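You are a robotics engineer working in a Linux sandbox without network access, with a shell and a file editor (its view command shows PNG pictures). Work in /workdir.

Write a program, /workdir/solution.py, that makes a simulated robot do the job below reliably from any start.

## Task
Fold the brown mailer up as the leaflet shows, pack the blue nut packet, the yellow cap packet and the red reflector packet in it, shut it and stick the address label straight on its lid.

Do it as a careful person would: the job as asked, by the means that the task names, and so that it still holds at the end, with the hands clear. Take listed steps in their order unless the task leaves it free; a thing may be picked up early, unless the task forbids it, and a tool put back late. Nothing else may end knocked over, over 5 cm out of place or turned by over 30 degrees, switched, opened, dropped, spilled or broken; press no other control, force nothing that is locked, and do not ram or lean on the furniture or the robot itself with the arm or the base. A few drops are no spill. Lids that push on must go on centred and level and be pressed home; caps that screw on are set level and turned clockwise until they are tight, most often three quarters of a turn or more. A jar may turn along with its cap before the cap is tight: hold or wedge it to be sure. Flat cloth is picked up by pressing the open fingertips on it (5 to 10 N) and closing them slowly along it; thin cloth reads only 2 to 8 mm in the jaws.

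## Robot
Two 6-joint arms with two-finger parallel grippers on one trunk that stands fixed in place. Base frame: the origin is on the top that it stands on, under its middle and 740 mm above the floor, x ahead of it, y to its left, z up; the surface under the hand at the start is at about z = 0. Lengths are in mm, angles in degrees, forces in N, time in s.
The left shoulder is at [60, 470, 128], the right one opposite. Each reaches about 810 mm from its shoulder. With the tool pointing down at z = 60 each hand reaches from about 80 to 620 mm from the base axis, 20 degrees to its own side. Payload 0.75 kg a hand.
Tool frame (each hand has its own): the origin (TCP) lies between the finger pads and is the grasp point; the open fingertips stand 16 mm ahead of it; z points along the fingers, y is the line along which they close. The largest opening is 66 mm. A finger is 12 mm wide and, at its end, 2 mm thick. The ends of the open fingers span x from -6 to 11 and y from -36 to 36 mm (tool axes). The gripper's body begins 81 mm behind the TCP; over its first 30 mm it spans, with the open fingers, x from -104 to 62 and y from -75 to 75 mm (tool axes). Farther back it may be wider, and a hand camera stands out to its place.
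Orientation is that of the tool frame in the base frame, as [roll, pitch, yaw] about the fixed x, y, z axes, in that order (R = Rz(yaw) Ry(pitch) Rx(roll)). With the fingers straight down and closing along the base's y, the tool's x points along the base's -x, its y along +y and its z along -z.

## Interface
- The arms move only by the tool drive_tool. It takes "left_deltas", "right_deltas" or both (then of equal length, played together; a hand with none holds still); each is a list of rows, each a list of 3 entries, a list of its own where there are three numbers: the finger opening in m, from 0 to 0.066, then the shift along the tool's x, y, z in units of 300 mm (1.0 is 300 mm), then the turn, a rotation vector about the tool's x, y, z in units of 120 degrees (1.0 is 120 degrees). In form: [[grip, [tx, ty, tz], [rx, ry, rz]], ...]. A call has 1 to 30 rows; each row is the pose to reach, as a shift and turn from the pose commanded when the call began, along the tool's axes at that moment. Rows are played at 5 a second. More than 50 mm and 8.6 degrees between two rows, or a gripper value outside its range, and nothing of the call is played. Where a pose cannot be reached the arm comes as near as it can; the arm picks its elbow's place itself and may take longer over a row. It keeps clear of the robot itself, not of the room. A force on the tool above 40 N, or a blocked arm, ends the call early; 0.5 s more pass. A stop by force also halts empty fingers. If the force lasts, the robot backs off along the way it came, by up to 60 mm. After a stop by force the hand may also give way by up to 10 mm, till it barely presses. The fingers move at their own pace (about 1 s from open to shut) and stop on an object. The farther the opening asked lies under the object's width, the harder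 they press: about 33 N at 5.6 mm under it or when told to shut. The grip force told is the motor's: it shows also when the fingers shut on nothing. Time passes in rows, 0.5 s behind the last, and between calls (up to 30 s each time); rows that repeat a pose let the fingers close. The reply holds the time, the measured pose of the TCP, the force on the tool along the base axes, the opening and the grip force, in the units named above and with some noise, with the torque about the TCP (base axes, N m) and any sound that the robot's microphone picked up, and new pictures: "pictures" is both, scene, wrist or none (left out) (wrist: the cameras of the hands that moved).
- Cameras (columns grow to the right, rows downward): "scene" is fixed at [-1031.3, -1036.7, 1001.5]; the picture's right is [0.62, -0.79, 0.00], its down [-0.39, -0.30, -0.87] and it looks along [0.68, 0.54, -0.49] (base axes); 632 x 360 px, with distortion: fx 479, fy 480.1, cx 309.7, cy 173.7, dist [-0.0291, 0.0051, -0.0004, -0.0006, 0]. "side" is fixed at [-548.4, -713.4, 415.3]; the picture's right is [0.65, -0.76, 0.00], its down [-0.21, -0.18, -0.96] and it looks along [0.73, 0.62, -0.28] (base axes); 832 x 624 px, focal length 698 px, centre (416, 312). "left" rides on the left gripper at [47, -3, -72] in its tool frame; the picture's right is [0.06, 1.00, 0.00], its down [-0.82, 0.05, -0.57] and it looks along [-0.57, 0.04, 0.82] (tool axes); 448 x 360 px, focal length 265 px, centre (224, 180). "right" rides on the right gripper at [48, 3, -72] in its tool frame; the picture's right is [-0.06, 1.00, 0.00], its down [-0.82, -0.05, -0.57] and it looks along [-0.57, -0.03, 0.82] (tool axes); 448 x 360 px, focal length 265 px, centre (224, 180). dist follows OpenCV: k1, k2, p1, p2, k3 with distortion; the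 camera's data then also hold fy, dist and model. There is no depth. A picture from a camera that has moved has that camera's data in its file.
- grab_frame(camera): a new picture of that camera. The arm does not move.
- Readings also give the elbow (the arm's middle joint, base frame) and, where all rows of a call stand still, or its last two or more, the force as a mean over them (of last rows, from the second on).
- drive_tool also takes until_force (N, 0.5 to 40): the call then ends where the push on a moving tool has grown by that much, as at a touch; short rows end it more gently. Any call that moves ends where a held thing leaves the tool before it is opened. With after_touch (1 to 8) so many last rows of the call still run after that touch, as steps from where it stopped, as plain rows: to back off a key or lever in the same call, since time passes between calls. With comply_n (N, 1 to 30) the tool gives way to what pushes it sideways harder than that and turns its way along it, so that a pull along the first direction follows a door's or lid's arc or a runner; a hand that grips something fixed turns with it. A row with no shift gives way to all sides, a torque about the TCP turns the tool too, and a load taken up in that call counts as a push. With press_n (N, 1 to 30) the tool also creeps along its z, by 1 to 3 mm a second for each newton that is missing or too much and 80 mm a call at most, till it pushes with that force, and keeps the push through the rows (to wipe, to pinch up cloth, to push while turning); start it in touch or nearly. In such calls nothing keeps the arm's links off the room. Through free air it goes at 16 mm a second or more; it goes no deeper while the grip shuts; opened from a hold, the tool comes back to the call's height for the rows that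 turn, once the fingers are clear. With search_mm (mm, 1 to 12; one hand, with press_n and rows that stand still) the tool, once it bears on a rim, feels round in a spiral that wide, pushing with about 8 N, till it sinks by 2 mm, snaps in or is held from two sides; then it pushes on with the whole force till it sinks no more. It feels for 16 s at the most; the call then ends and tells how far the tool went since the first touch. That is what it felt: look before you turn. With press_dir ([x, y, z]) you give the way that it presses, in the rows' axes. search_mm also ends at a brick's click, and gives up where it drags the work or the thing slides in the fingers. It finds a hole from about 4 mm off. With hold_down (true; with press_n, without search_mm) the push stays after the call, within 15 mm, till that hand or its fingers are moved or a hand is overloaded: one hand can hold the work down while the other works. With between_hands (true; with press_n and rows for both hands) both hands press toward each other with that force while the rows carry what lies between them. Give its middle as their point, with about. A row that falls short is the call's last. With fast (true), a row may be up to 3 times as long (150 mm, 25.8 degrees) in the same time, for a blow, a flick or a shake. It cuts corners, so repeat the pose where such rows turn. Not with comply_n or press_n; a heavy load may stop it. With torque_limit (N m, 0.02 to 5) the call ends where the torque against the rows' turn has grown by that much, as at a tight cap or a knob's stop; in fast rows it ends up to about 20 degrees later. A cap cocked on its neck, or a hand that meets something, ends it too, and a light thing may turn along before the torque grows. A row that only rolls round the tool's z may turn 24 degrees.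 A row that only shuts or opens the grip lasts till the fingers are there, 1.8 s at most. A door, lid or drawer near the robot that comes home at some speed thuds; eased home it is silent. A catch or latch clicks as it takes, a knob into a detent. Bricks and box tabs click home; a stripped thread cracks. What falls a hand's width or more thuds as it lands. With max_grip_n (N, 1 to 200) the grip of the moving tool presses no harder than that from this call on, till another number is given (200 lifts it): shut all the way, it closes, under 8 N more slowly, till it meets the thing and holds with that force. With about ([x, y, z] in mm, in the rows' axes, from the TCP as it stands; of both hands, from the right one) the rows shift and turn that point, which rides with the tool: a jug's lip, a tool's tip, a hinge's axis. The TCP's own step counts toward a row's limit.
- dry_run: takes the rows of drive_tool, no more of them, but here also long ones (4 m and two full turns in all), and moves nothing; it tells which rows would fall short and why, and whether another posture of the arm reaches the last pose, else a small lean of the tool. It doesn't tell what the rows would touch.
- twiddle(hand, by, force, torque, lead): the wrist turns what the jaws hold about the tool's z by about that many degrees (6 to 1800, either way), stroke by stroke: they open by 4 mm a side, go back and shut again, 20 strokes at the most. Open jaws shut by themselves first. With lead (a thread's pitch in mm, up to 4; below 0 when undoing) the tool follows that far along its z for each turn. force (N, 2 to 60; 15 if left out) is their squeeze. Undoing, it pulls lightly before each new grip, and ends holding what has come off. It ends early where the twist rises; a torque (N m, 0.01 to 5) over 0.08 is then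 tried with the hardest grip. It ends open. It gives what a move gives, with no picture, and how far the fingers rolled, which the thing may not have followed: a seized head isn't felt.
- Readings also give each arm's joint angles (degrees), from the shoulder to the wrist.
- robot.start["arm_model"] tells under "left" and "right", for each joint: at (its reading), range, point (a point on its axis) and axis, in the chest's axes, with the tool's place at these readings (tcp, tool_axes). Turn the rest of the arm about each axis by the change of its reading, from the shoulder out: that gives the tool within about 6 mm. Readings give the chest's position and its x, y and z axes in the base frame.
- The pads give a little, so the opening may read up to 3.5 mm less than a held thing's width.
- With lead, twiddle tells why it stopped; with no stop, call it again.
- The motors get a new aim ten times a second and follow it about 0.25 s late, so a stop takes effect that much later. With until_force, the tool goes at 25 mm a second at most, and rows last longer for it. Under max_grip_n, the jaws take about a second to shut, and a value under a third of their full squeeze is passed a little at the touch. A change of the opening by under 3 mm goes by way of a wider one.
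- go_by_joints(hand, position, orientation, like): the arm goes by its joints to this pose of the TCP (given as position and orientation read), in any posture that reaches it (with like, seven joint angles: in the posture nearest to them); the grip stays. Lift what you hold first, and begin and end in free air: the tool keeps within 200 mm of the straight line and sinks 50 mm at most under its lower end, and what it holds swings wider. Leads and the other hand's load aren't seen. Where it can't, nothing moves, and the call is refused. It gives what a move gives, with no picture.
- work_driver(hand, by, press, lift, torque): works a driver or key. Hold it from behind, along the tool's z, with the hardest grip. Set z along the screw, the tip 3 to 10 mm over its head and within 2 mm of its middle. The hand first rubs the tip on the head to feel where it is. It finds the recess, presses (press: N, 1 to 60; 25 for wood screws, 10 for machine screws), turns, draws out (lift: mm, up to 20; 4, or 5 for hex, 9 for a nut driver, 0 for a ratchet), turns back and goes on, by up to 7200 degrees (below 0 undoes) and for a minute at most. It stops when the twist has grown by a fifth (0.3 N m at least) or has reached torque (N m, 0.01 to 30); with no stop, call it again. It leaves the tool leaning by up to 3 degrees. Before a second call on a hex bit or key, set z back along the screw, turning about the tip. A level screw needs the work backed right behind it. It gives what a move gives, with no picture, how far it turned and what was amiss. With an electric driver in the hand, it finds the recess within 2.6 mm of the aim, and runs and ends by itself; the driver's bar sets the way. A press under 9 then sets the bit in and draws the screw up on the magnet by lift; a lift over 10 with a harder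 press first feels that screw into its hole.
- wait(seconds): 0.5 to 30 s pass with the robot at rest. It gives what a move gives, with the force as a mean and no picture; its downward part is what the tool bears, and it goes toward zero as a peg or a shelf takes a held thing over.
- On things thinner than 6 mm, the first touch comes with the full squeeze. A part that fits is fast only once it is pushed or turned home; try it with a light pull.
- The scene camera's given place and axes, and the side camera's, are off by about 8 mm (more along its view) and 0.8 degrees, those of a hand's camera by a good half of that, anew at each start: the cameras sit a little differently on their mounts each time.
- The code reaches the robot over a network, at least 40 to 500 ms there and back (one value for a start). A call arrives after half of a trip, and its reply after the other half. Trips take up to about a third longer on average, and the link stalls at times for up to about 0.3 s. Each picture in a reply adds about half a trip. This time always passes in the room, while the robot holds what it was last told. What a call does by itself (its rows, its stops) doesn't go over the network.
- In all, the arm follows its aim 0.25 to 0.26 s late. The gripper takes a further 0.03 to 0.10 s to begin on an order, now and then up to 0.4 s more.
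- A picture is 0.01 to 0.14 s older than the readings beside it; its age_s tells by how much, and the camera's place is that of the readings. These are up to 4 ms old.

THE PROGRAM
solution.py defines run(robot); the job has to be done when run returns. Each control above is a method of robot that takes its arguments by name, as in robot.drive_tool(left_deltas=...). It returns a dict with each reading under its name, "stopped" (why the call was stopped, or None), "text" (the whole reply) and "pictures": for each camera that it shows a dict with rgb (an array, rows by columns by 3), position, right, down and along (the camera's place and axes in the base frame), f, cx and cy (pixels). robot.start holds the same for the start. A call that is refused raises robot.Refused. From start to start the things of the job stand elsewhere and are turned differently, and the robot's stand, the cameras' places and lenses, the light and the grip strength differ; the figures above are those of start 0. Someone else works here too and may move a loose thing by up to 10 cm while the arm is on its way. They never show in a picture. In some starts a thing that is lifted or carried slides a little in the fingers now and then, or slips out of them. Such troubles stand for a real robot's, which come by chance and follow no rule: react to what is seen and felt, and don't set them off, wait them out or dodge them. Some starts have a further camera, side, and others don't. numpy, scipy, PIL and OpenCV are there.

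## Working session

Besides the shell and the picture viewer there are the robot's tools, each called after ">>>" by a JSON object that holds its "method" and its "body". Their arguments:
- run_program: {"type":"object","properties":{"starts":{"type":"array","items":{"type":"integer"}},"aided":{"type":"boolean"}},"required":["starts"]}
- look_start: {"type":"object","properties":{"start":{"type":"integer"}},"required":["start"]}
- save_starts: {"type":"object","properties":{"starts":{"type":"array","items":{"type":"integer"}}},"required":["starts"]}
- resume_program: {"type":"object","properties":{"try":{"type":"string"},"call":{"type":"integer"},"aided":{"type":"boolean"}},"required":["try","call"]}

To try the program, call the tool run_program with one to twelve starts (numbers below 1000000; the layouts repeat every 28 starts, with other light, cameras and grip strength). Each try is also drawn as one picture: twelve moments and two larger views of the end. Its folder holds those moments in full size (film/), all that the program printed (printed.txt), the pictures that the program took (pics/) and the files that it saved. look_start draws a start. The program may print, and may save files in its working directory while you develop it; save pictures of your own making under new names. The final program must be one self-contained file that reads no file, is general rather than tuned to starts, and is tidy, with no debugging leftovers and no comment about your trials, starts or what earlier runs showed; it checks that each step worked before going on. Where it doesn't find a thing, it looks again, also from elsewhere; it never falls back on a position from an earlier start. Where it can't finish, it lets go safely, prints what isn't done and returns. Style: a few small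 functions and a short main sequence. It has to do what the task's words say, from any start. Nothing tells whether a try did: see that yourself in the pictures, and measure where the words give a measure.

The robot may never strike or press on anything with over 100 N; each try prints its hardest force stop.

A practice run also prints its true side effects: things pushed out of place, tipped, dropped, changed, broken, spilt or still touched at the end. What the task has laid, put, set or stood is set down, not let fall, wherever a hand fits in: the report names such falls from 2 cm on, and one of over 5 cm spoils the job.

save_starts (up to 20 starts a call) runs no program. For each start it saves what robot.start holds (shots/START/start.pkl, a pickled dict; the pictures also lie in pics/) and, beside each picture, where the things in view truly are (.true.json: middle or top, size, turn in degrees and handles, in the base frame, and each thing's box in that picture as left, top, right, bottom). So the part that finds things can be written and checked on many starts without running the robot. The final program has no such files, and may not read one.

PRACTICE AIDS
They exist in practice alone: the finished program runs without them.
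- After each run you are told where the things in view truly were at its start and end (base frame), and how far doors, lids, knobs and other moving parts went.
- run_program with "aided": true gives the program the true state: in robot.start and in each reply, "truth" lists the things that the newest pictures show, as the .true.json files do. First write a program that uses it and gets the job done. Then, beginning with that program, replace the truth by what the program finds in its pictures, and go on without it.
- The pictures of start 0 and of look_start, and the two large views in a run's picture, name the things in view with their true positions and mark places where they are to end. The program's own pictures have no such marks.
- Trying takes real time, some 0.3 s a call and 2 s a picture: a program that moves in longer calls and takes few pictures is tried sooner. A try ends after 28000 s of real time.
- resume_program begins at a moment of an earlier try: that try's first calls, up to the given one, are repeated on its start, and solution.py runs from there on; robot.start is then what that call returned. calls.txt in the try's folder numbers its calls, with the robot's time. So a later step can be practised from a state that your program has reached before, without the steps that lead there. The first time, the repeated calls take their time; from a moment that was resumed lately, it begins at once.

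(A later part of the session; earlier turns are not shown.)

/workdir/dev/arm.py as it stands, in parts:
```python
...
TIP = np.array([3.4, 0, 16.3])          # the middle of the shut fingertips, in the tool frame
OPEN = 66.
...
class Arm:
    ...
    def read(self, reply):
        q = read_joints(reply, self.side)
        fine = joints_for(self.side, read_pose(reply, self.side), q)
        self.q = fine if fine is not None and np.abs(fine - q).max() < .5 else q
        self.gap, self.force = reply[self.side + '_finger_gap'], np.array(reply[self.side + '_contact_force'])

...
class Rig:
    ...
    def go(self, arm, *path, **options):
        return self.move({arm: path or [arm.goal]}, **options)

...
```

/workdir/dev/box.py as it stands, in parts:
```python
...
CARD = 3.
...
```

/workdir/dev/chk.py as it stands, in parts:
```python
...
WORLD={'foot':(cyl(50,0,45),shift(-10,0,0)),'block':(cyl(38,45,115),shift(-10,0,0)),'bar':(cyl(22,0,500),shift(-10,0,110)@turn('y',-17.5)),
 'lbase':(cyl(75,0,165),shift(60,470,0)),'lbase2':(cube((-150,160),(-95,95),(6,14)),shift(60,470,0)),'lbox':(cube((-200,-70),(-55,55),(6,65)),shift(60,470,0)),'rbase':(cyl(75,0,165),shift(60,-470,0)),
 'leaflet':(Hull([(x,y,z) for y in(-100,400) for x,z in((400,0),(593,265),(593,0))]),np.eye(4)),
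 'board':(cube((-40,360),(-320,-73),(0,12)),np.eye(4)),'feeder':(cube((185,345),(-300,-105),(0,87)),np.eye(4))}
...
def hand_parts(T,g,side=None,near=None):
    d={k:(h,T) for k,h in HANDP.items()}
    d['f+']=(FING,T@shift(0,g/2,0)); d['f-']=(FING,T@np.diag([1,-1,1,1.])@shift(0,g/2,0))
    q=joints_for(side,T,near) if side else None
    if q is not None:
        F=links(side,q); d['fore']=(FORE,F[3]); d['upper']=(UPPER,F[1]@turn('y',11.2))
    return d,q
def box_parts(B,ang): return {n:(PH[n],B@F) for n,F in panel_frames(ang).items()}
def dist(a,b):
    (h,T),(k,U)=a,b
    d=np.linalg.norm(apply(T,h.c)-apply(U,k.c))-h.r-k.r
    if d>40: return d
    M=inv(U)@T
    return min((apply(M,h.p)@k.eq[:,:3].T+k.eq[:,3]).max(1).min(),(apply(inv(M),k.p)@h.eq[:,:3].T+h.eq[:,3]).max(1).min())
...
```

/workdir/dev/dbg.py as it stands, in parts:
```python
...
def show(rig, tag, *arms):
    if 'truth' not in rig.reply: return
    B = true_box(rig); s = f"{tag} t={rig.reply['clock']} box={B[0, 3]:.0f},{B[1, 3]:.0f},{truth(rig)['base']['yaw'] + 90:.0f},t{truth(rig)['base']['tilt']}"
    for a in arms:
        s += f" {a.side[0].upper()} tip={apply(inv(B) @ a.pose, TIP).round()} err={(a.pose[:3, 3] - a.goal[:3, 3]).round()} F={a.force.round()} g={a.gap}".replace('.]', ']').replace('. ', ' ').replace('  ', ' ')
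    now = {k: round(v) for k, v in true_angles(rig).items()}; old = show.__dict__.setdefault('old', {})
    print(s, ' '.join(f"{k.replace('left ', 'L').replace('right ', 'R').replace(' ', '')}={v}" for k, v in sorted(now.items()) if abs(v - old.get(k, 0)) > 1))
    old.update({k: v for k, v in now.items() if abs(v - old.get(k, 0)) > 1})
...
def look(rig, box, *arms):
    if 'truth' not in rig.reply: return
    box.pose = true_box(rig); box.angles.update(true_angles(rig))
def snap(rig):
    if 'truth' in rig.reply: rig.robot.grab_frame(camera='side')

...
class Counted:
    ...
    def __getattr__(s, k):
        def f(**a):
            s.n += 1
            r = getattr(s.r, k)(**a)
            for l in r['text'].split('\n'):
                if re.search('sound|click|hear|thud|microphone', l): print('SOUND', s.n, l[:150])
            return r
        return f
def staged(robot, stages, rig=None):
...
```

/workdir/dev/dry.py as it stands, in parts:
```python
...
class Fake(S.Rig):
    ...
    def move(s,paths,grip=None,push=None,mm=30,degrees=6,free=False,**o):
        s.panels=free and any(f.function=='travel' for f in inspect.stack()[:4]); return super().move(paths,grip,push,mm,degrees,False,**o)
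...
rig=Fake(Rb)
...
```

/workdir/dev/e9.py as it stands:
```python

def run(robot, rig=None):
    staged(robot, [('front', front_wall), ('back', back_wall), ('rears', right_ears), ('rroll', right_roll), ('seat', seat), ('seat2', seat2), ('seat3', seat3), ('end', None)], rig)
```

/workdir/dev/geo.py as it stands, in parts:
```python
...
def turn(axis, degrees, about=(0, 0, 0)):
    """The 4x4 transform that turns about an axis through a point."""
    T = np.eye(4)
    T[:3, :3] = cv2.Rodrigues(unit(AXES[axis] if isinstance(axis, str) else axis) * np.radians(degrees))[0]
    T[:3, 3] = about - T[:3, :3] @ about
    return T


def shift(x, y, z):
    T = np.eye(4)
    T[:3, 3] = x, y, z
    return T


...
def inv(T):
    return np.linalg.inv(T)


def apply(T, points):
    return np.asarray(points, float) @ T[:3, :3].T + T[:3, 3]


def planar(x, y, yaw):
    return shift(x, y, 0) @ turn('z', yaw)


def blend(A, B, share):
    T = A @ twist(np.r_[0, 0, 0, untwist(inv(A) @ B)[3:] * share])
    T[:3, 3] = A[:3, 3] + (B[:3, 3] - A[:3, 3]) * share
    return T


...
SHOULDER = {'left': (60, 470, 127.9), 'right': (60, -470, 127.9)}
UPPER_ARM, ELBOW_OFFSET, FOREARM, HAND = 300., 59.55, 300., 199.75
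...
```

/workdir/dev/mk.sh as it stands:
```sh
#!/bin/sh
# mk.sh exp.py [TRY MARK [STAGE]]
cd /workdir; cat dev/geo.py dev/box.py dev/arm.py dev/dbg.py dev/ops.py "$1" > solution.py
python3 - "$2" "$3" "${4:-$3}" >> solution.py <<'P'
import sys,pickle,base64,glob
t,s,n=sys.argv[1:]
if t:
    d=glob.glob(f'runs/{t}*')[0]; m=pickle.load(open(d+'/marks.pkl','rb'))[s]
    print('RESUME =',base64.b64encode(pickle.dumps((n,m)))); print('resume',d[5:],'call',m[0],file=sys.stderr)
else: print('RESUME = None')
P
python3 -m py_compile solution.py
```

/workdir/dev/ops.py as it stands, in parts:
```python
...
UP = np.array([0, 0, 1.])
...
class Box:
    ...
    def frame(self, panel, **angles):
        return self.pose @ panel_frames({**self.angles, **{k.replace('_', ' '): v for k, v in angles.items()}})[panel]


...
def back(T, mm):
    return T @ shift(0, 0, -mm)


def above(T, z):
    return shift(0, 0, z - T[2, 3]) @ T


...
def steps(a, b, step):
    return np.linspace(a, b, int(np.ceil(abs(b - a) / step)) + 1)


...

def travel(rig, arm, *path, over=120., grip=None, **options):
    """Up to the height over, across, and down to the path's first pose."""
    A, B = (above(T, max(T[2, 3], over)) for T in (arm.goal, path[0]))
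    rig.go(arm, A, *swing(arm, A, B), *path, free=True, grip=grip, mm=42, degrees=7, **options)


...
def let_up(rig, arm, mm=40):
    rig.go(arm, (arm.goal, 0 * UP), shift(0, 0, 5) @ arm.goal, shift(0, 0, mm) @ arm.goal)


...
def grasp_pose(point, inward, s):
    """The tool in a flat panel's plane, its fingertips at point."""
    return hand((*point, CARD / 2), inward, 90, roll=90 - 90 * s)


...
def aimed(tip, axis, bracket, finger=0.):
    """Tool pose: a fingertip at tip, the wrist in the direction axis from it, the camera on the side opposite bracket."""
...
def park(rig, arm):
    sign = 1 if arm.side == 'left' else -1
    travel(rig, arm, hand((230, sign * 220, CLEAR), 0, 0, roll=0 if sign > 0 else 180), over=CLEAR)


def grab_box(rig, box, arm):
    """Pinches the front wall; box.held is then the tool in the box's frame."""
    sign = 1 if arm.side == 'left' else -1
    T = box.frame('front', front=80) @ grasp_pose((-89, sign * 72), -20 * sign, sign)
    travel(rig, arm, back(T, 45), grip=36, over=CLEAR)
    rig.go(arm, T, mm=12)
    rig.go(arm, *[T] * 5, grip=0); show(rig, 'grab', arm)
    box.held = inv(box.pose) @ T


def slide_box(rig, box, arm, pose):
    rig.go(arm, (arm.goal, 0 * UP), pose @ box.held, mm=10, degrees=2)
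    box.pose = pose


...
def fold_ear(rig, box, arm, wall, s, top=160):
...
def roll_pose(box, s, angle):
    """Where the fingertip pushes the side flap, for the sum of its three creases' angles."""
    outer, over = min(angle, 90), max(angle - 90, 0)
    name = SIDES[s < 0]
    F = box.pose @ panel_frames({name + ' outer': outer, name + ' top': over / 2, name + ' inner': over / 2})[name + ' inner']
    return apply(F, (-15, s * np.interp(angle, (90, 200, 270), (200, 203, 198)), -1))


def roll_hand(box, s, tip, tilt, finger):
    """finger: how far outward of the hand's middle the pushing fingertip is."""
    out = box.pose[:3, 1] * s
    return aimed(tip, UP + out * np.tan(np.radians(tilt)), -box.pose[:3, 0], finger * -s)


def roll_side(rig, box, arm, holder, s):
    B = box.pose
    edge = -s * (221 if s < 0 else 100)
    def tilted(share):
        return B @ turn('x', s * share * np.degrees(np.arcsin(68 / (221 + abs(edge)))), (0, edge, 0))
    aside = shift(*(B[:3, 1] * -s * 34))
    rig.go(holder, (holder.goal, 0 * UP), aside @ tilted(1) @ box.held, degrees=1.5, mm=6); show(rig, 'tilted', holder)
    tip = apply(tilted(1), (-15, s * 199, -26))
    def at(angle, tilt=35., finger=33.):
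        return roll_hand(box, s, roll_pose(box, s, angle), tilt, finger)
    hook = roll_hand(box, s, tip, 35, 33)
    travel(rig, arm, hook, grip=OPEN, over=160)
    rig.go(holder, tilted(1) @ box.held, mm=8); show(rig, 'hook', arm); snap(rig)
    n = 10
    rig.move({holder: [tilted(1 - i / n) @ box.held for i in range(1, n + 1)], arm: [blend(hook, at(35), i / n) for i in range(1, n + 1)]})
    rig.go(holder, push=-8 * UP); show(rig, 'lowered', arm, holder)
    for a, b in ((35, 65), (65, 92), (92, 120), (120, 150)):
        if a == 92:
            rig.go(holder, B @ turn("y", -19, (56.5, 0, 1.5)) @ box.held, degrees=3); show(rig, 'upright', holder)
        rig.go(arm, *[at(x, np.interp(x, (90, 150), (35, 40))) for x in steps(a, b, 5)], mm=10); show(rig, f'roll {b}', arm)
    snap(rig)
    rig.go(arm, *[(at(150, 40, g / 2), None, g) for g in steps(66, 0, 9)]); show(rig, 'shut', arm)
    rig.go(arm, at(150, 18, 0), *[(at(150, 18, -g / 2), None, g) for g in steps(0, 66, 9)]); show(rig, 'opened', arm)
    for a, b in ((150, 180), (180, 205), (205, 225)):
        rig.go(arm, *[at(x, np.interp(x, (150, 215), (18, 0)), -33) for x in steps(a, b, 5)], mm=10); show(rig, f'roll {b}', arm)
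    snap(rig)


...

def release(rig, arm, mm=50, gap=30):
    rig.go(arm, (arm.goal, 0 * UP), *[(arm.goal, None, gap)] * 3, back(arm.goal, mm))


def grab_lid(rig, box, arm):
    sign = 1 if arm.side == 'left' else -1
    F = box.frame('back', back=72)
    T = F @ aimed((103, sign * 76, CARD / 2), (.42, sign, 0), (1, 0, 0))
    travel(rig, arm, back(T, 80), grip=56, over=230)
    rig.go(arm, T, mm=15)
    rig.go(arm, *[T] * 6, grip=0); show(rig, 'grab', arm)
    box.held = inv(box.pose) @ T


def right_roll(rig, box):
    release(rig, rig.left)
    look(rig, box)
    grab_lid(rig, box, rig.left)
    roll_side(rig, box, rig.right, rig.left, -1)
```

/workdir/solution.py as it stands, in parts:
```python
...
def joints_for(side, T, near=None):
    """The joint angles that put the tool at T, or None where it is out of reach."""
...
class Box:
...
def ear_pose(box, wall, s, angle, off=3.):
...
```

>>> {"method": "resume_program", "body": {"try": "034_start0", "call": 117, "aided": true}}

```text
start 0: the program ran to its end; ended at 296 s after 9 calls; force stops 0; side effects: spares box front is still touched; picture: runs/035_start0/film.png
truly, at the start (base frame, mm): brown mailer middle [102.0, 191.0, 2.0], turned -83.0 degrees; blue nut packet middle [17.0, -185.0, 20.0], turned 3.0 degrees; brown mailer inside top [106.0, 192.0, 3.0], turned -83.0 degrees; yellow cap packet middle [28.0, -265.0, 20.0], turned 7.0 degrees; red reflector packet middle [120.0, -217.0, 20.0], turned -83.0 degrees; address label middle [217.0, -209.0, 87.0], turned -85.0 degrees; brown mailer right lid wing middle [284.0, 103.0, 2.0], turned to 0.0 degrees (shut 90.0, open 0.0); brown mailer right back ear middle [200.0, 82.0, 2.0], turned to 0.0 degrees (shut 90.0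, open 0.0); brown mailer right inner wall middle [124.0, -1.0, 2.0], turned to 0.0 degrees (shut 90.0, open 0.0); label feeder middle [260.0, -206.0, 49.0], turned -85.0 degrees; brown mailer right wall top middle [120.0, 31.0, 2.0], turned to 0.0 degrees (shut 90.0, open 0.0); brown mailer right outer wall middle [116.0, 64.0, 2.0], turned to -0.0 degrees (shut 90.0, open 0.0); brown mailer lid middle [271.0, 211.0, 2.0], turned to -0.0 degrees (shut 90.0, open 0.0); mailer leaflet middle [520.0, 153.0, 133.0], turned -94.0 degrees; brown mailer back wall middle [187.0, 201.0, 2.0], turned to -0.0 degrees (shut 90.0, open 0.0); brown mailer tuck flap middle [351.0, 220.0, 2.0], turned to -0.0 degrees (shut 90.0, open 0.0)
truly, at the end (base frame, mm): brown mailer middle [219.0, 170.0, 2.0], turned -90.0 degrees; blue nut packet middle [17.0, -185.0, 20.0], turned 3.0 degrees; brown mailer inside top [223.0, 170.0, 3.0], turned -90.0 degrees; yellow cap packet middle [28.0, -265.0, 20.0], turned 7.0 degrees; red reflector packet middle [120.0, -217.0, 20.0], turned -83.0 degrees; address label middle [217.0, -209.0, 87.0], turned -85.0 degrees; brown mailer left front ear middle [162.0, 290.0, 30.0], turned to -1.5 degrees (shut 90.0, open 0.0); brown mailer right wall top middle [220.0, 75.0, 61.0], turned to 82.6 degrees (shut 90.0, open 0.0); brown mailer front wall middle [163.0, 170.0, 32.0], turned to 91.3 degrees (shut 90.0, open 0.0); brown mailer left outer wall middle [218.0, 298.0, 2.0], turned to 0.7 degrees (shut 90.0, open 0.0); brown mailer right lid wing middle [288.0, 62.0, 116.0], turned to 0.5 degrees (shut 90.0, open 0.0); brown mailer right inner wall middle [220.0, 79.0, 33.0], turned to 96.6 degrees (shut 90.0, open 0.0); brown mailer right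 front ear middle [189.0, 75.0, 30.0], turned to 89.5 degrees (shut 90.0, open 0.0); brown mailer right outer wall middle [220.0, 71.0, 32.0], turned to 89.6 degrees (shut 90.0, open 0.0); brown mailer left back ear middle [279.0, 290.0, 29.0], turned to -1.0 degrees (shut 90.0, open 0.0); brown mailer lid middle [287.0, 170.0, 115.0], turned to 1.7 degrees (shut 90.0, open 0.0)
truly, parts that move: brown mailer right lid wing turns from 90 (shut) to 0 (open) degrees: 0 at the start, 0 to 0.5 on the way, 0.5 at the end; brown mailer right back ear turns from 90 (shut) to 0 (open) degrees: 0 at the start, 0 to 0 on the way, 0 at the end; brown mailer right inner wall turns from 90 (shut) to 0 (open) degrees: 0 at the start, 0 to 113.5 on the way, 96.6 at the end; brown mailer right wall top turns from 90 (shut) to 0 (open) degrees: 0 at the start, 0 to 82.6 on the way, 82.6 at the end; brown mailer right outer wall turns from 90 (shut) to 0 (open) degrees: -0 at the start, -0 to 90.3 on the way, 89.6 at the end; brown mailer lid turns from 90 (shut) to 0 (open) degrees: -0 at the start, -0 to 1.7 on the way, 1.7 at the end; brown mailer back wall turns from 90 (shut) to 0 (open) degrees: -0 at the start, -0 to 86 on the way, 83.6 at the end; brown mailer tuck flap turns from 90 (shut) to 0 (open) degrees: -0 at the start, -0 to -0 on the way, -0 at the end
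== seat3 117
hover t=285.7 box=219,170,0,t1 R tip=[-19 -94 70] err=[-2 -0 -3] F=[2 6 0] g=0.0 back=83 front=91 Lfrontear=-2 lid=2 Rfrontear=90 Rinner=108 Router=90 Rtop=71
press 5 t=287.4 box=219,170,0,t0 R tip=[-19 -93 65] err=[-2 0 2] F=[-0 -0 6] g=0.0 
press 10 t=288.7 box=219,170,0,t0 R tip=[-19 -93 64] err=[-2 1 1] F=[-2 -4 10] g=0.0 Rinner=104 Rtop=76
SOUND 122 heard: click, click
press 15 t=289.9 box=219,170,0,t0 R tip=[-19 -93 63] err=[-2 1 0] F=[-2 -3 15] g=0.0 Rinner=99 Rtop=80
press 20 t=291.2 box=219,170,0,t0 R tip=[-19 -92 63] err=[-2 1 0] F=[ 0 4 21] g=0.0 
press 28 t=292.4 box=219,170,0,t0 R tip=[-19 -92 63] err=[-2 1 -0] F=[-1 -1 22] g=0.0 Rtop=82
up t=296.0 box=219,170,0,t0 R tip=[-18 -93 106] err=[-1 0 3] F=[-2 -7 -2] g=0.0 Rinner=97
== end 126
```

```bash
cd /workdir
python3 - <<'P'
s=open('dev/ops.py').read()
a=s.index("def roll_side("); 
s=s[:a]+'''def release(rig, arm, mm=50, gap=30):
    rig.go(arm, (arm.goal, 0 * UP), *[(arm.goal, None, gap)] * 3, back(arm.goal, mm))


def grab_back(rig, box, arm):
    sign = 1 if arm.side == 'left' else -1
    T = box.frame('back', back=72) @ aimed((103, sign * 76, CARD / 2), (.42, sign, 0), (1, 0, 0))
    travel(rig, arm, back(T, 80), grip=56, over=230)
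    rig.go(arm, T, mm=15)
    rig.go(arm, *[T] * 6, grip=0); show(rig, 'grab', arm)
    box.held = inv(box.pose) @ T


def raise_side(rig, box, arm, holder, s):
    B = box.pose
    edge = -s * (221 if s < 0 else 100)
    def tilted(share):
        return B @ turn('x', s * share * np.degrees(np.arcsin(68 / (221 + abs(edge)))), (0, edge, 0))
    aside = shift(*(B[:3, 1] * 34))
    rig.go(holder, (holder.goal, 0 * UP), (aside if s < 0 else np.eye(4)) @ tilted(1) @ box.held, degrees=1.5, mm=6); show(rig, 'tilted', holder)
    def at(angle, tilt=35., finger=33.):
        return roll_hand(box, s, roll_pose(box, s, angle), tilt, finger)
    hook = roll_hand(box, s, apply(tilted(1), (-15, s * 199, -26)), 35, 33)
    travel(rig, arm, hook if s < 0 else aside @ hook, grip=OPEN, over=160)
    rig.move({holder: [tilted(1) @ box.held], arm: [hook]}, mm=8); show(rig, 'hook', arm)
    n = 10
    rig.move({holder: [tilted(1 - i / n) @ box.held for i in range(1, n + 1)], arm: [blend(hook, at(35), i / n) for i in range(1, n + 1)]})
    rig.go(holder, push=-8 * UP); show(rig, 'lowered', arm, holder)
    rig.go(arm, *[at(x) for x in steps(35, 92, 5)], mm=10); show(rig, 'raised', arm)


def roll_over(rig, box, arm, s):
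    def at(angle, tilt=35., finger=33.):
        return roll_hand(box, s, roll_pose(box, s, angle), tilt, finger)
    rig.go(arm, *[at(x, np.interp(x, (90, 150), (35, 40))) for x in steps(92, 150, 5)], mm=10); show(rig, 'over', arm)
    rig.go(arm, *[(at(150, 40, g / 2), None, g) for g in steps(66, 0, 9)])
    rig.go(arm, at(150, 18, 0), *[(at(150, 18, -g / 2), None, g) for g in steps(0, 66, 9)])
    for a, b in ((150, 205), (205, 225)):
        rig.go(arm, *[at(x, np.interp(x, (150, 215), (18, 0)), -33) for x in steps(a, b, 5)], mm=10); show(rig, f'roll {b}', arm)
    T = roll_hand(box, s, apply(box.pose, (-15, s * 94.6, 28)), 0, 0)
    rig.go(arm, *[(blend(arm.goal, T, i / 6), None, 66 - 9 * i) for i in range(1, 7)]); show(rig, 'closing', arm)
    rig.go(arm, *[T] * 5, grip=0, max_grip_n=14); show(rig, 'squeezed', arm)


def seat(rig, box, arm, s):
    T = arm.goal
    for k in range(2):
        rig.go(arm, push=-(24 + 5 * k) * UP)
        rig.go(arm, T @ turn('y', -8 * s, TIP), T @ turn('y', 3 * s, TIP), T, degrees=3); show(rig, 'rocked', arm)
    Y = apply(inv(box.pose) @ arm.pose, TIP)[1]
    rig.go(arm, T, T, max_grip_n=7)
    rig.go(arm, *[(T, None, 16)] * 3, (T, 0 * UP, 24), back(T, 50), max_grip_n=200); show(rig, 'released', arm)
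    T = roll_hand(box, s, apply(box.pose, (-15, Y - s * 2, 63)), 0, 0)
    rig.go(arm, *[shift(0, 0, 12) @ T] * 3, grip=0, free=True)
    rig.go(arm, T, (T, -22 * UP), T, mm=3); show(rig, 'pressed', arm)
    let_up(rig, arm); show(rig, 'up', arm)


def right_ears(rig, box):
    park(rig, rig.right)
    grab_box(rig, box, rig.left)
    slide_box(rig, box, rig.left, planar(215, 168, 0))
    rig.go(rig.left, push=-10 * UP)
    look(rig, box); show(rig, 'slid', rig.left); box.held = inv(box.pose) @ rig.left.goal
    for wall in ('back', 'front'):
        fold_ear(rig, box, rig.right, wall, -1)


def right_roll(rig, box):
    L, R = rig.left, rig.right
    release(rig, L)
    look(rig, box)
    grab_back(rig, box, L)
    raise_side(rig, box, R, L, -1)
    rig.go(L, box.pose @ turn('y', -19, (56.5, 0, 1.5)) @ box.held, degrees=3); show(rig, 'upright', L)
    look(rig, box)
    roll_over(rig, box, R, -1)
    release(rig, L, 80)
    look(rig, box)
    grab_box(rig, box, L)
    rig.go(L, (L.goal, -6 * UP), box.pose @ turn('y', 11, (-56.5, 0, 1.5)) @ box.held, degrees=2)
    seat(rig, box, R, -1)


def left_ears(rig, box):
    L, R = rig.left, rig.right
    look(rig, box); box.held = inv(box.pose) @ L.goal
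    park(rig, R)
    slide_box(rig, box, L, planar(215, 45, 0))
    release(rig, L); park(rig, L); snap(rig)
    look(rig, box); show(rig, 'slid')
    grab_box(rig, box, R, 88)
    rig.go(R, push=-10 * UP)
    look(rig, box)
    for wall in ('back', 'front'):
        fold_ear(rig, box, L, wall, 1)


def left_roll(rig, box):
    L, R = rig.left, rig.right
    snap(rig); look(rig, box); box.held = inv(box.pose) @ R.goal
    raise_side(rig, box, L, R, 1); snap(rig)
    look(rig, box)
    roll_over(rig, box, L, 1)
    seat(rig, box, L, 1); snap(rig)
'''
s=s.replace("def grab_box(rig, box, arm):","def grab_box(rig, box, arm, angle=80):").replace("box.frame('front', front=80) @ grasp_pose((-89","box.frame('front', front=angle) @ grasp_pose((-89")
open('dev/ops.py','w').write(s)
open('dev/e9.py','w').write('''
def run(robot, rig=None):
    staged(robot, [('front', front_wall), ('back', back_wall), ('rears', right_ears), ('rroll', right_roll), ('lears', left_ears), ('lroll', left_roll), ('end', None)], rig)
''')
s=open('dev/dbg.py').read()
s=s.replace("""            for l in r['text'].split('\\n'):
                if re.search('sound|click|hear|thud|microphone', l): print('SOUND', s.n, l[:150])""","""            if r.get('heard'): print('SOUND', s.n, r['heard'])""")
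open('dev/dbg.py','w').write(s)
P
sh dev/mk.sh dev/e9.py; python3 dev/dry.py | sed -n '/left_ears/,$p'; sh dev/mk.sh dev/e9.py 035 end lears
```

```text
Traceback (most recent call last):
  File "/workdir/dev/dry.py", line 38, in <module>
    S.run(Rb,rig); print('calls',rig.calls,'sim s',rig.rows*.2)
    ~~~~~^^^^^^^^
  File "/workdir/solution.py", line 729, in run
    staged(robot, [('front', front_wall), ('back', back_wall), ('rears', right_ears), ('rroll', right_roll), ('lears', left_ears), ('lroll', left_roll), ('end', None)], rig)
    ~~~~~~^^^^^^^^^^^^^^^^^^^^^^^^^^^^^^^^^^^^^^^^^^^^^^^^^^^^^^^^^^^^^^^^^^^^^^^^^^^^^^^^^^^^^^^^^^^^^^^^^^^^^^^^^^^^^^^^^^^^^^^^^^^^^^^^^^^^^^^^^^^^^^^^^^^^^^^^^^^^^^^^^^^
  File "/workdir/solution.py", line 389, in staged
    if f: f(rig, box)
          ~^^^^^^^^^^
  File "/workdir/solution.py", line 709, in left_ears
    park(rig, R)
    ~~~~^^^^^^^^
  File "/workdir/solution.py", line 564, in park
    travel(rig, arm, hand((230, sign * 220, CLEAR), 0, 0, roll=0 if sign > 0 else 180), over=CLEAR)
    ~~~~~~^^^^^^^^^^^^^^^^^^^^^^^^^^^^^^^^^^^^^^^^^^^^^^^^^^^^^^^^^^^^^^^^^^^^^^^^^^^^^^^^^^^^^^^^^
  File "/workdir/solution.py", line 447, in travel
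    rig.go(arm, A, *swing(arm, A, B), *path, free=True, grip=grip, mm=42, degrees=7, **options)
                    ~~~~~^^^^^^^^^^^
  File "/workdir/solution.py", line 440, in swing
    raise Trouble(f'the {arm.side} hand cannot reach {B[:3, 3].round()}')
solution.Trouble: the right hand cannot reach [ 230. -217.  286.]
resume 035_start0 call 126
```

```bash
cd /workdir && python3 - <<'P'
s=open('dev/ops.py').read()
s=s.replace('''def travel(rig, arm''','''def aloft(arm, T, z):
    """T raised to the height z, and drawn toward the shoulder as far as the arm's reach demands."""
    T = above(T, max(T[2, 3], z))
    x, y, rise = apply(T, (0, 0, -HAND)) - SHOULDER[arm.side]
    keep = min(1., np.sqrt(max(590 ** 2 - rise ** 2, 0)) / np.hypot(x, y))
    return shift(x * (keep - 1), y * (keep - 1), 0) @ T


def travel(rig, arm''')
s=s.replace("A, B = (above(T, max(T[2, 3], over)) for T in (arm.goal, path[0]))","A, B = (aloft(arm, T, over) for T in (arm.goal, path[0]))")
open('dev/ops.py','w').write(s)
P
sh dev/mk.sh dev/e9.py; python3 dev/dry.py | sed -n '/left_ears/,$p'; sh dev/mk.sh dev/e9.py 035 end lears
```

```text
grab_box:580<left_ears:721 {'R:cam/feeder': 5}
travel:455<fold_ear:606 {'R:cam/feeder': 5, 'L:f+/left wing': -4, 'L:f-/left wing': 2}
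fold_ear:607<left_ears:725 {'R:cam/feeder': 5}
fold_ear:609<left_ears:725 {'R:cam/feeder': 5, 'lq': '[-59  -3 139 -78   6  58]..[-38   2 142 -40  36  97]'}
fold_ear:609<left_ears:725 {'R:cam/feeder': 5, 'LR:bracket/bracket': 14, 'lq': '[-68  -3 132 -40   6 -23]..[-59   3 141  41  16  58]'}
fold_ear:609<left_ears:725 {'R:cam/feeder': 5, 'LR:bracket/bracket': 6, 'lq': '[-70   3 127  41  16 -28]..[-68   7 132  47  22 -23]'}
fold_ear:610<left_ears:725 {'R:cam/feeder': 5, 'LR:bracket/bracket': 7, 'left JUMP': 37, 'lq': '[-70  -3 127 -78   6 -28]..[-46   7 142  47  23  97]'}
fold_ear:611<left_ears:725 {'R:cam/feeder': 5}
fold_ear:609<left_ears:725 {'R:cam/feeder': 5, 'LR:bracket/bracket': 15}
fold_ear:609<left_ears:725 {'R:cam/feeder': 5, 'LR:bracket/bracket': 4}
fold_ear:611<left_ears:725 {'R:cam/feeder': 5}
raise_side:649<left_roll:731 {'R:cam/feeder': 5, 'R:f-/feeder': 6}
travel:455<raise_side:653 {'R:cam/feeder': 6, 'R:f-/feeder': 6, 'left UNREACH': 0, 'L:UNREACH': 0, 'lq': '[-57 -34 129 -42  44  41]..[-35 -20 150 -17  57 172]'}
raise_side:654<left_roll:731 {'left UNREACH': 0, 'L:UNREACH': 0, 'R:cam/feeder': 6, 'R:f-/feeder': 6}
raise_side:656<left_roll:731 {'R:cam/feeder': 5, 'R:f-/feeder': 8, 'lq': '[-47 -19 145 -49  33 165]..[-44 -18 149 -43  35 174]'}
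raise_side:657<left_roll:731 {'R:cam/feeder': 5}
raise_side:658<left_roll:731 {'R:cam/feeder': 5, 'lq': '[-59 -20 128 -43  35 141]..[-47 -12 145 -30  37 165]'}
roll_over:664<left_roll:733 {'R:cam/feeder': 5, 'LR:f+/bracket': 18}
roll_over:665<left_roll:733 {'R:cam/feeder': 5, 'LR:f+/bracket': 18, 'lq': '[-61  -7 128 -50  26 151]..[-59  -6 134 -41  28 162]'}
roll_over:666<left_roll:733 {'R:cam/feeder': 5}
roll_over:668<left_roll:733 {'R:cam/feeder': 5, 'LR:rail/bracket': 20}
roll_over:668<left_roll:733 {'R:cam/feeder': 5, 'LR:rail/bracket': 19}
roll_over:670<left_roll:733 {'R:cam/feeder': 5}
seat:683<left_roll:734 {'R:cam/feeder': 5, 'LR:rail/bracket': 21}
seat:684<left_roll:734 {'R:cam/feeder': 5, 'LR:rail/bracket': 18}
let_up:473<seat:685 {'R:cam/feeder': 5, 'LR:rail/bracket': 19}
calls 146 sim s 326.20000000000005resume 035_start0 call 126
```

```bash
cd /workdir && cat > dev/t.py <<'E'
import sys; sys.path[:0]=['/workdir/dev','/workdir']
from chk import *
import solution as S
np.set_printoptions(precision=0,suppress=True)
def qs(side,Ts):
    Q=[joints_for(side,T) for T in Ts]
    if any(q is None for q in Q): return 'unreach'
    Q=np.array(Q); return f"q3<{Q[:,2].max():.0f} q5>{Q[:,4].min():.0f} q4={Q[:,3].min():.0f}..{Q[:,3].max():.0f} q6={Q[:,5].min():.0f}..{Q[:,5].max():.0f}"
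for x,y,yaw in [(215,45,0),(245,45,0),(245,50,-15),(230,60,-25),(245,50,15),(230,60,25),(245,70,35)]:
    box=S.Box(); box.pose=planar(x,y,yaw); box.angles=dict(front=88,back=84,lid=2,tuck=20)
    print((x,y,yaw))
    for wall in('back','front'):
        print('  ',wall,qs('left',[S.ear_pose(box,wall,1,a) for a in range(0,161,20)]))
    B=box.pose
    h=S.roll_hand(box,1,apply(B,(-15,199,37)),35,33)
    print('   hook',qs('left',[h,shift(*(B[:3,1]*34))@h]))
    print('   roll',qs('left',[S.roll_hand(box,1,S.roll_pose(box,1,a),np.interp(a,(90,150),(35,40)),33) for a in range(35,151,15)]))
    print('   in',qs('left',[S.roll_hand(box,1,S.roll_pose(box,1,a),np.interp(a,(150,215),(18,0)),-33) for a in range(150,226,15)]))
E
python3 dev/t.py
```

```text
(215, 45, 0)
   back q3<145 q5>5 q4=-106..80 q6=-62..125
   front q3<141 q5>29 q4=-44..-11 q6=31..66
   hook unreach
   roll q3<145 q5>30 q4=-43..-30 q6=141..165
   in q3<124 q5>45 q4=-12..0 q6=113..125
(245, 45, 0)
   back q3<141 q5>4 q4=-91..66 q6=-44..114
   front q3<138 q5>30 q4=-43..-15 q6=40..69
   hook unreach
   roll q3<142 q5>33 q4=-45..-33 q6=148..172
   in q3<121 q5>46 q4=-13..0 q6=117..130
(245, 50, -15)
   back q3<135 q5>6 q4=-73..47 q6=-7..116
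   front q3<135 q5>37 q4=-38..-24 q6=73..86
   hook q3<134 q5>51 q4=-46..-45 q6=-162..-157
   roll unreach
   in q3<117 q5>52 q4=-18..0 q6=136..154
(230, 60, -25)
   back q3<133 q5>5 q4=-69..-24 q6=75..122
   front q3<133 q5>42 q4=-34..-26 q6=80..94
   hook q3<126 q5>58 q4=-42..-41 q6=-155..-151
   roll unreach
   in q3<115 q5>56 q4=-20..0 q6=147..166
(245, 50, 15)
   back q3<149 q5>8 q4=-131..95 q6=-93..134
   front q3<140 q5>24 q4=-47..4 q6=-2..50
   hook q3<159 q5>19 q4=-34..-33 q6=137..141
   roll q3<149 q5>22 q4=-25..-14 q6=111..127
   in q3<124 q5>43 q4=-5..0 q6=98..103
(230, 60, 25)
   back q3<156 q5>8 q4=-143..114 q6=-131..128
   front q3<142 q5>18 q4=-47..16 q6=-32..37
   hook q3<161 q5>18 q4=27..27 q6=49..53
   roll q3<151 q5>21 q4=10..20 q6=61..74
   in q3<127 q5>42 q4=0..3 q6=80..84
(245, 70, 35)
   back q3<159 q5>9 q4=-152..125 q6=-155..127
   front q3<142 q5>17 q4=-43..21 q6=-48..23
   hook q3<157 q5>27 q4=46..46 q6=12..18
   roll q3<148 q5>25 q4=24..38 q6=29..51
   in q3<126 q5>43 q4=0..9 q6=65..74
```

```bash
cd /workdir && cat > dev/t.py <<'E'
import sys; sys.path[:0]=['/workdir/dev','/workdir']
from chk import *
import solution as S
np.set_printoptions(precision=0,suppress=True)
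box=S.Box(); box.pose=planar(*eval(sys.argv[1])); box.angles=dict(front=88,back=84,lid=2,tuck=20)
H=box.frame('front')@S.grasp_pose((-89,-72),12,-1); HP=hand_parts(H,3)[0]
W=box.frame('back'); out,up,inw=W[:3,1],W[:3,0],W[:3,2]
bp=box_parts(box.pose,box.angles); obst={**{k:bp[k] for k in('lid','left wing','tuck','front','left front ear','left outer')},**HP,'leaf':WORLD['leaflet']}
for a in (0,25,50,75,100,130,165):
    r=np.radians(a); tip=apply(W,(56.5,94.7,1.5))+up*22+out*(42*np.cos(r)+5*np.sin(r))+inw*(42*np.sin(r)-5*np.cos(r))
    res=[]
    for lo in (0,.2,.4,.6,.8):
      for li in (-.3,-.1,.1,.3,.5,.7):
        for rot in (-30,0,30,60,90):
            T=S.aimed(tip,up+out*lo+inw*li,-out*np.cos(np.radians(rot))+inw*np.sin(np.radians(rot)))
            q=joints_for('left',T)
            if q is None or q[4]<16: continue
            P=hand_parts(T,0)[0]; c=min(dist(p,o) for p in P.values() for o in obst.values())
            res.append((min(c,q[4]-8),round(c),round(q[4]),lo,li,rot,round(q[3]),round(q[5])))
    res.sort(reverse=True); print(a,[x[1:] for x in res[:5]])
E
python3 dev/t.py "(235,55,0)"; python3 dev/t.py "(235,60,-20)"
```

```text
0 [(16, 58, 0.8, -0.3, 0, -53, 92), (13, 58, 0.8, -0.3, 30, -53, 131), (12, 58, 0.8, -0.3, 60, -54, 166), (12, 48, 0.8, -0.1, 0, -57, 100), (12, 59, 0.6, -0.3, 0, -44, 82)]
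25 [(17, 23, 0.8, 0.3, 0, -75, 122), (15, 24, 0.8, 0.3, -30, -75, 83), (12, 46, 0.8, -0.1, -30, -59, 65), (10, 35, 0.8, 0.1, 0, -65, 110), (10, 30, 0.2, 0.7, 60, 47, 40)]
50 [(20, 32, 0.2, 0.7, 60, 46, 37), (17, 44, 0, 0.7, 90, 41, 79), (17, 32, 0.2, 0.7, 90, 46, 70), (15, 33, 0.2, 0.7, 0, 46, -13), (14, 44, 0, 0.7, 60, 41, 44)]
75 [(19, 34, 0.2, 0.7, 90, 46, 68), (18, 46, 0, 0.7, 90, 40, 78), (16, 46, 0, 0.5, 60, 27, 60), (15, 46, 0, 0.5, 90, 27, 93), (15, 33, 0.2, 0.5, 90, 27, 90)]
100 [(18, 48, 0, 0.7, 90, 39, 78), (17, 36, 0.2, 0.7, 90, 45, 68), (17, 48, 0, 0.5, 90, 27, 92), (17, 34, 0.2, 0.5, 90, 27, 88), (17, 24, 0.4, 0.7, 90, 54, 55)]
130 [(19, 25, 0.4, 0.7, 90, 53, 57), (17, 37, 0.2, 0.7, 90, 44, 69), (16, 49, 0, 0.7, 90, 38, 79), (13, 49, 0, 0.5, 90, 26, 93), (12, 25, 0.4, 0.7, 60, 52, 28)]
165 [(8, 36, 0.2, 0.7, 90, 42, 73), (6, 24, 0.4, 0.7, 90, 50, 61), (5, 37, 0.2, 0.7, 60, 42, 41), (4, 24, 0.4, 0.7, 60, 50, 32), (3, 49, 0, 0.7, 90, 38, 82)]
0 [(14, 34, 0.8, 0.5, -30, -67, 102), (14, 26, 0.8, 0.7, -30, -83, 123), (13, 25, 0.8, 0.7, 0, -84, 159), (13, 33, 0.8, 0.5, 0, -68, 140), (11, 54, 0.8, 0.1, -30, -50, 76)]
25 [(17, 42, 0.8, 0.3, 0, -58, 127), (17, 25, 0.8, 0.7, 90, -88, -128), (17, 25, 0.8, 0.7, -30, -86, 125), (17, 25, 0.8, 0.7, 0, -87, 161), (17, 25, 0.8, 0.7, 30, -87, -173)]
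50 [(21, 31, 0.8, 0.5, 90, -72, -143), (17, 30, 0, 0.7, 90, 40, 106), (15, 24, 0.6, 0.5, -30, -54, 87), (20, 23, 0.8, 0.7, -30, -89, 125), (21, 23, 0.8, 0.7, 90, -91, -127)]
75 [(18, 32, 0, 0.7, 90, 41, 103), (18, 29, 0.8, 0.5, -30, -72, 102), (16, 37, 0, 0.5, 60, 23, 89), (15, 37, 0, 0.5, 90, 23, 122), (15, 26, 0.2, 0.5, 90, 8, 135)]
100 [(18, 34, 0, 0.7, 90, 40, 101), (17, 39, 0, 0.5, 90, 23, 120), (17, 27, 0.2, 0.5, 90, 10, 130), (16, 26, 0.8, 0.5, 60, -75, -170), (15, 27, 0.2, 0.5, 60, 10, 99)]
130 [(16, 35, 0, 0.7, 90, 39, 101), (17, 23, 0.2, 0.7, 90, 35, 101), (13, 40, 0, 0.5, 90, 23, 118), (12, 28, 0.2, 0.5, 90, 11, 127), (12, 23, 0.2, 0.7, 60, 35, 69)]
165 [(8, 24, 0.2, 0.7, 90, 33, 104), (5, 24, 0.2, 0.7, 60, 33, 71), (3, 36, 0, 0.7, 90, 38, 103), (2, 37, 0, 0.7, 30, 38, 39), (0, 24, 0.2, 0.7, -30, 32, -5)]
```

```bash
cd /workdir; ls; ls dev; wc -l dev/*.py
```

```text
__pycache__
bundle.pkl
cal.pkl
dev
fing.pkl
parts.py
pics
runs
shots
solution.py
start0
tab.py
arm.py
bot0.py
box.py
bundle.py
chk.py
dbg.py
dry.py
e1.py
e10.py
e2.py
e3.py
e4.py
e5.py
e6.py
e7.py
e8.py
e9.py
fing.py
flat.py
geo.py
kin0.py
lib0.py
mk.sh
mont.py
ops.py
rect.py
rect2.py
t.py
  154 dev/arm.py
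   36 dev/bot0.py
   44 dev/box.py
   50 dev/bundle.py
   77 dev/chk.py
   64 dev/dbg.py
   38 dev/dry.py
   14 dev/e1.py
   34 dev/e10.py
   37 dev/e2.py
   21 dev/e3.py
   30 dev/e4.py
   16 dev/e5.py
   33 dev/e6.py
   31 dev/e7.py
   31 dev/e8.py
    3 dev/e9.py
   59 dev/fing.py
   64 dev/flat.py
  128 dev/geo.py
   21 dev/kin0.py
   46 dev/lib0.py
   15 dev/mont.py
  344 dev/ops.py
   35 dev/rect.py
   24 dev/rect2.py
   20 dev/t.py
 1469 total
```

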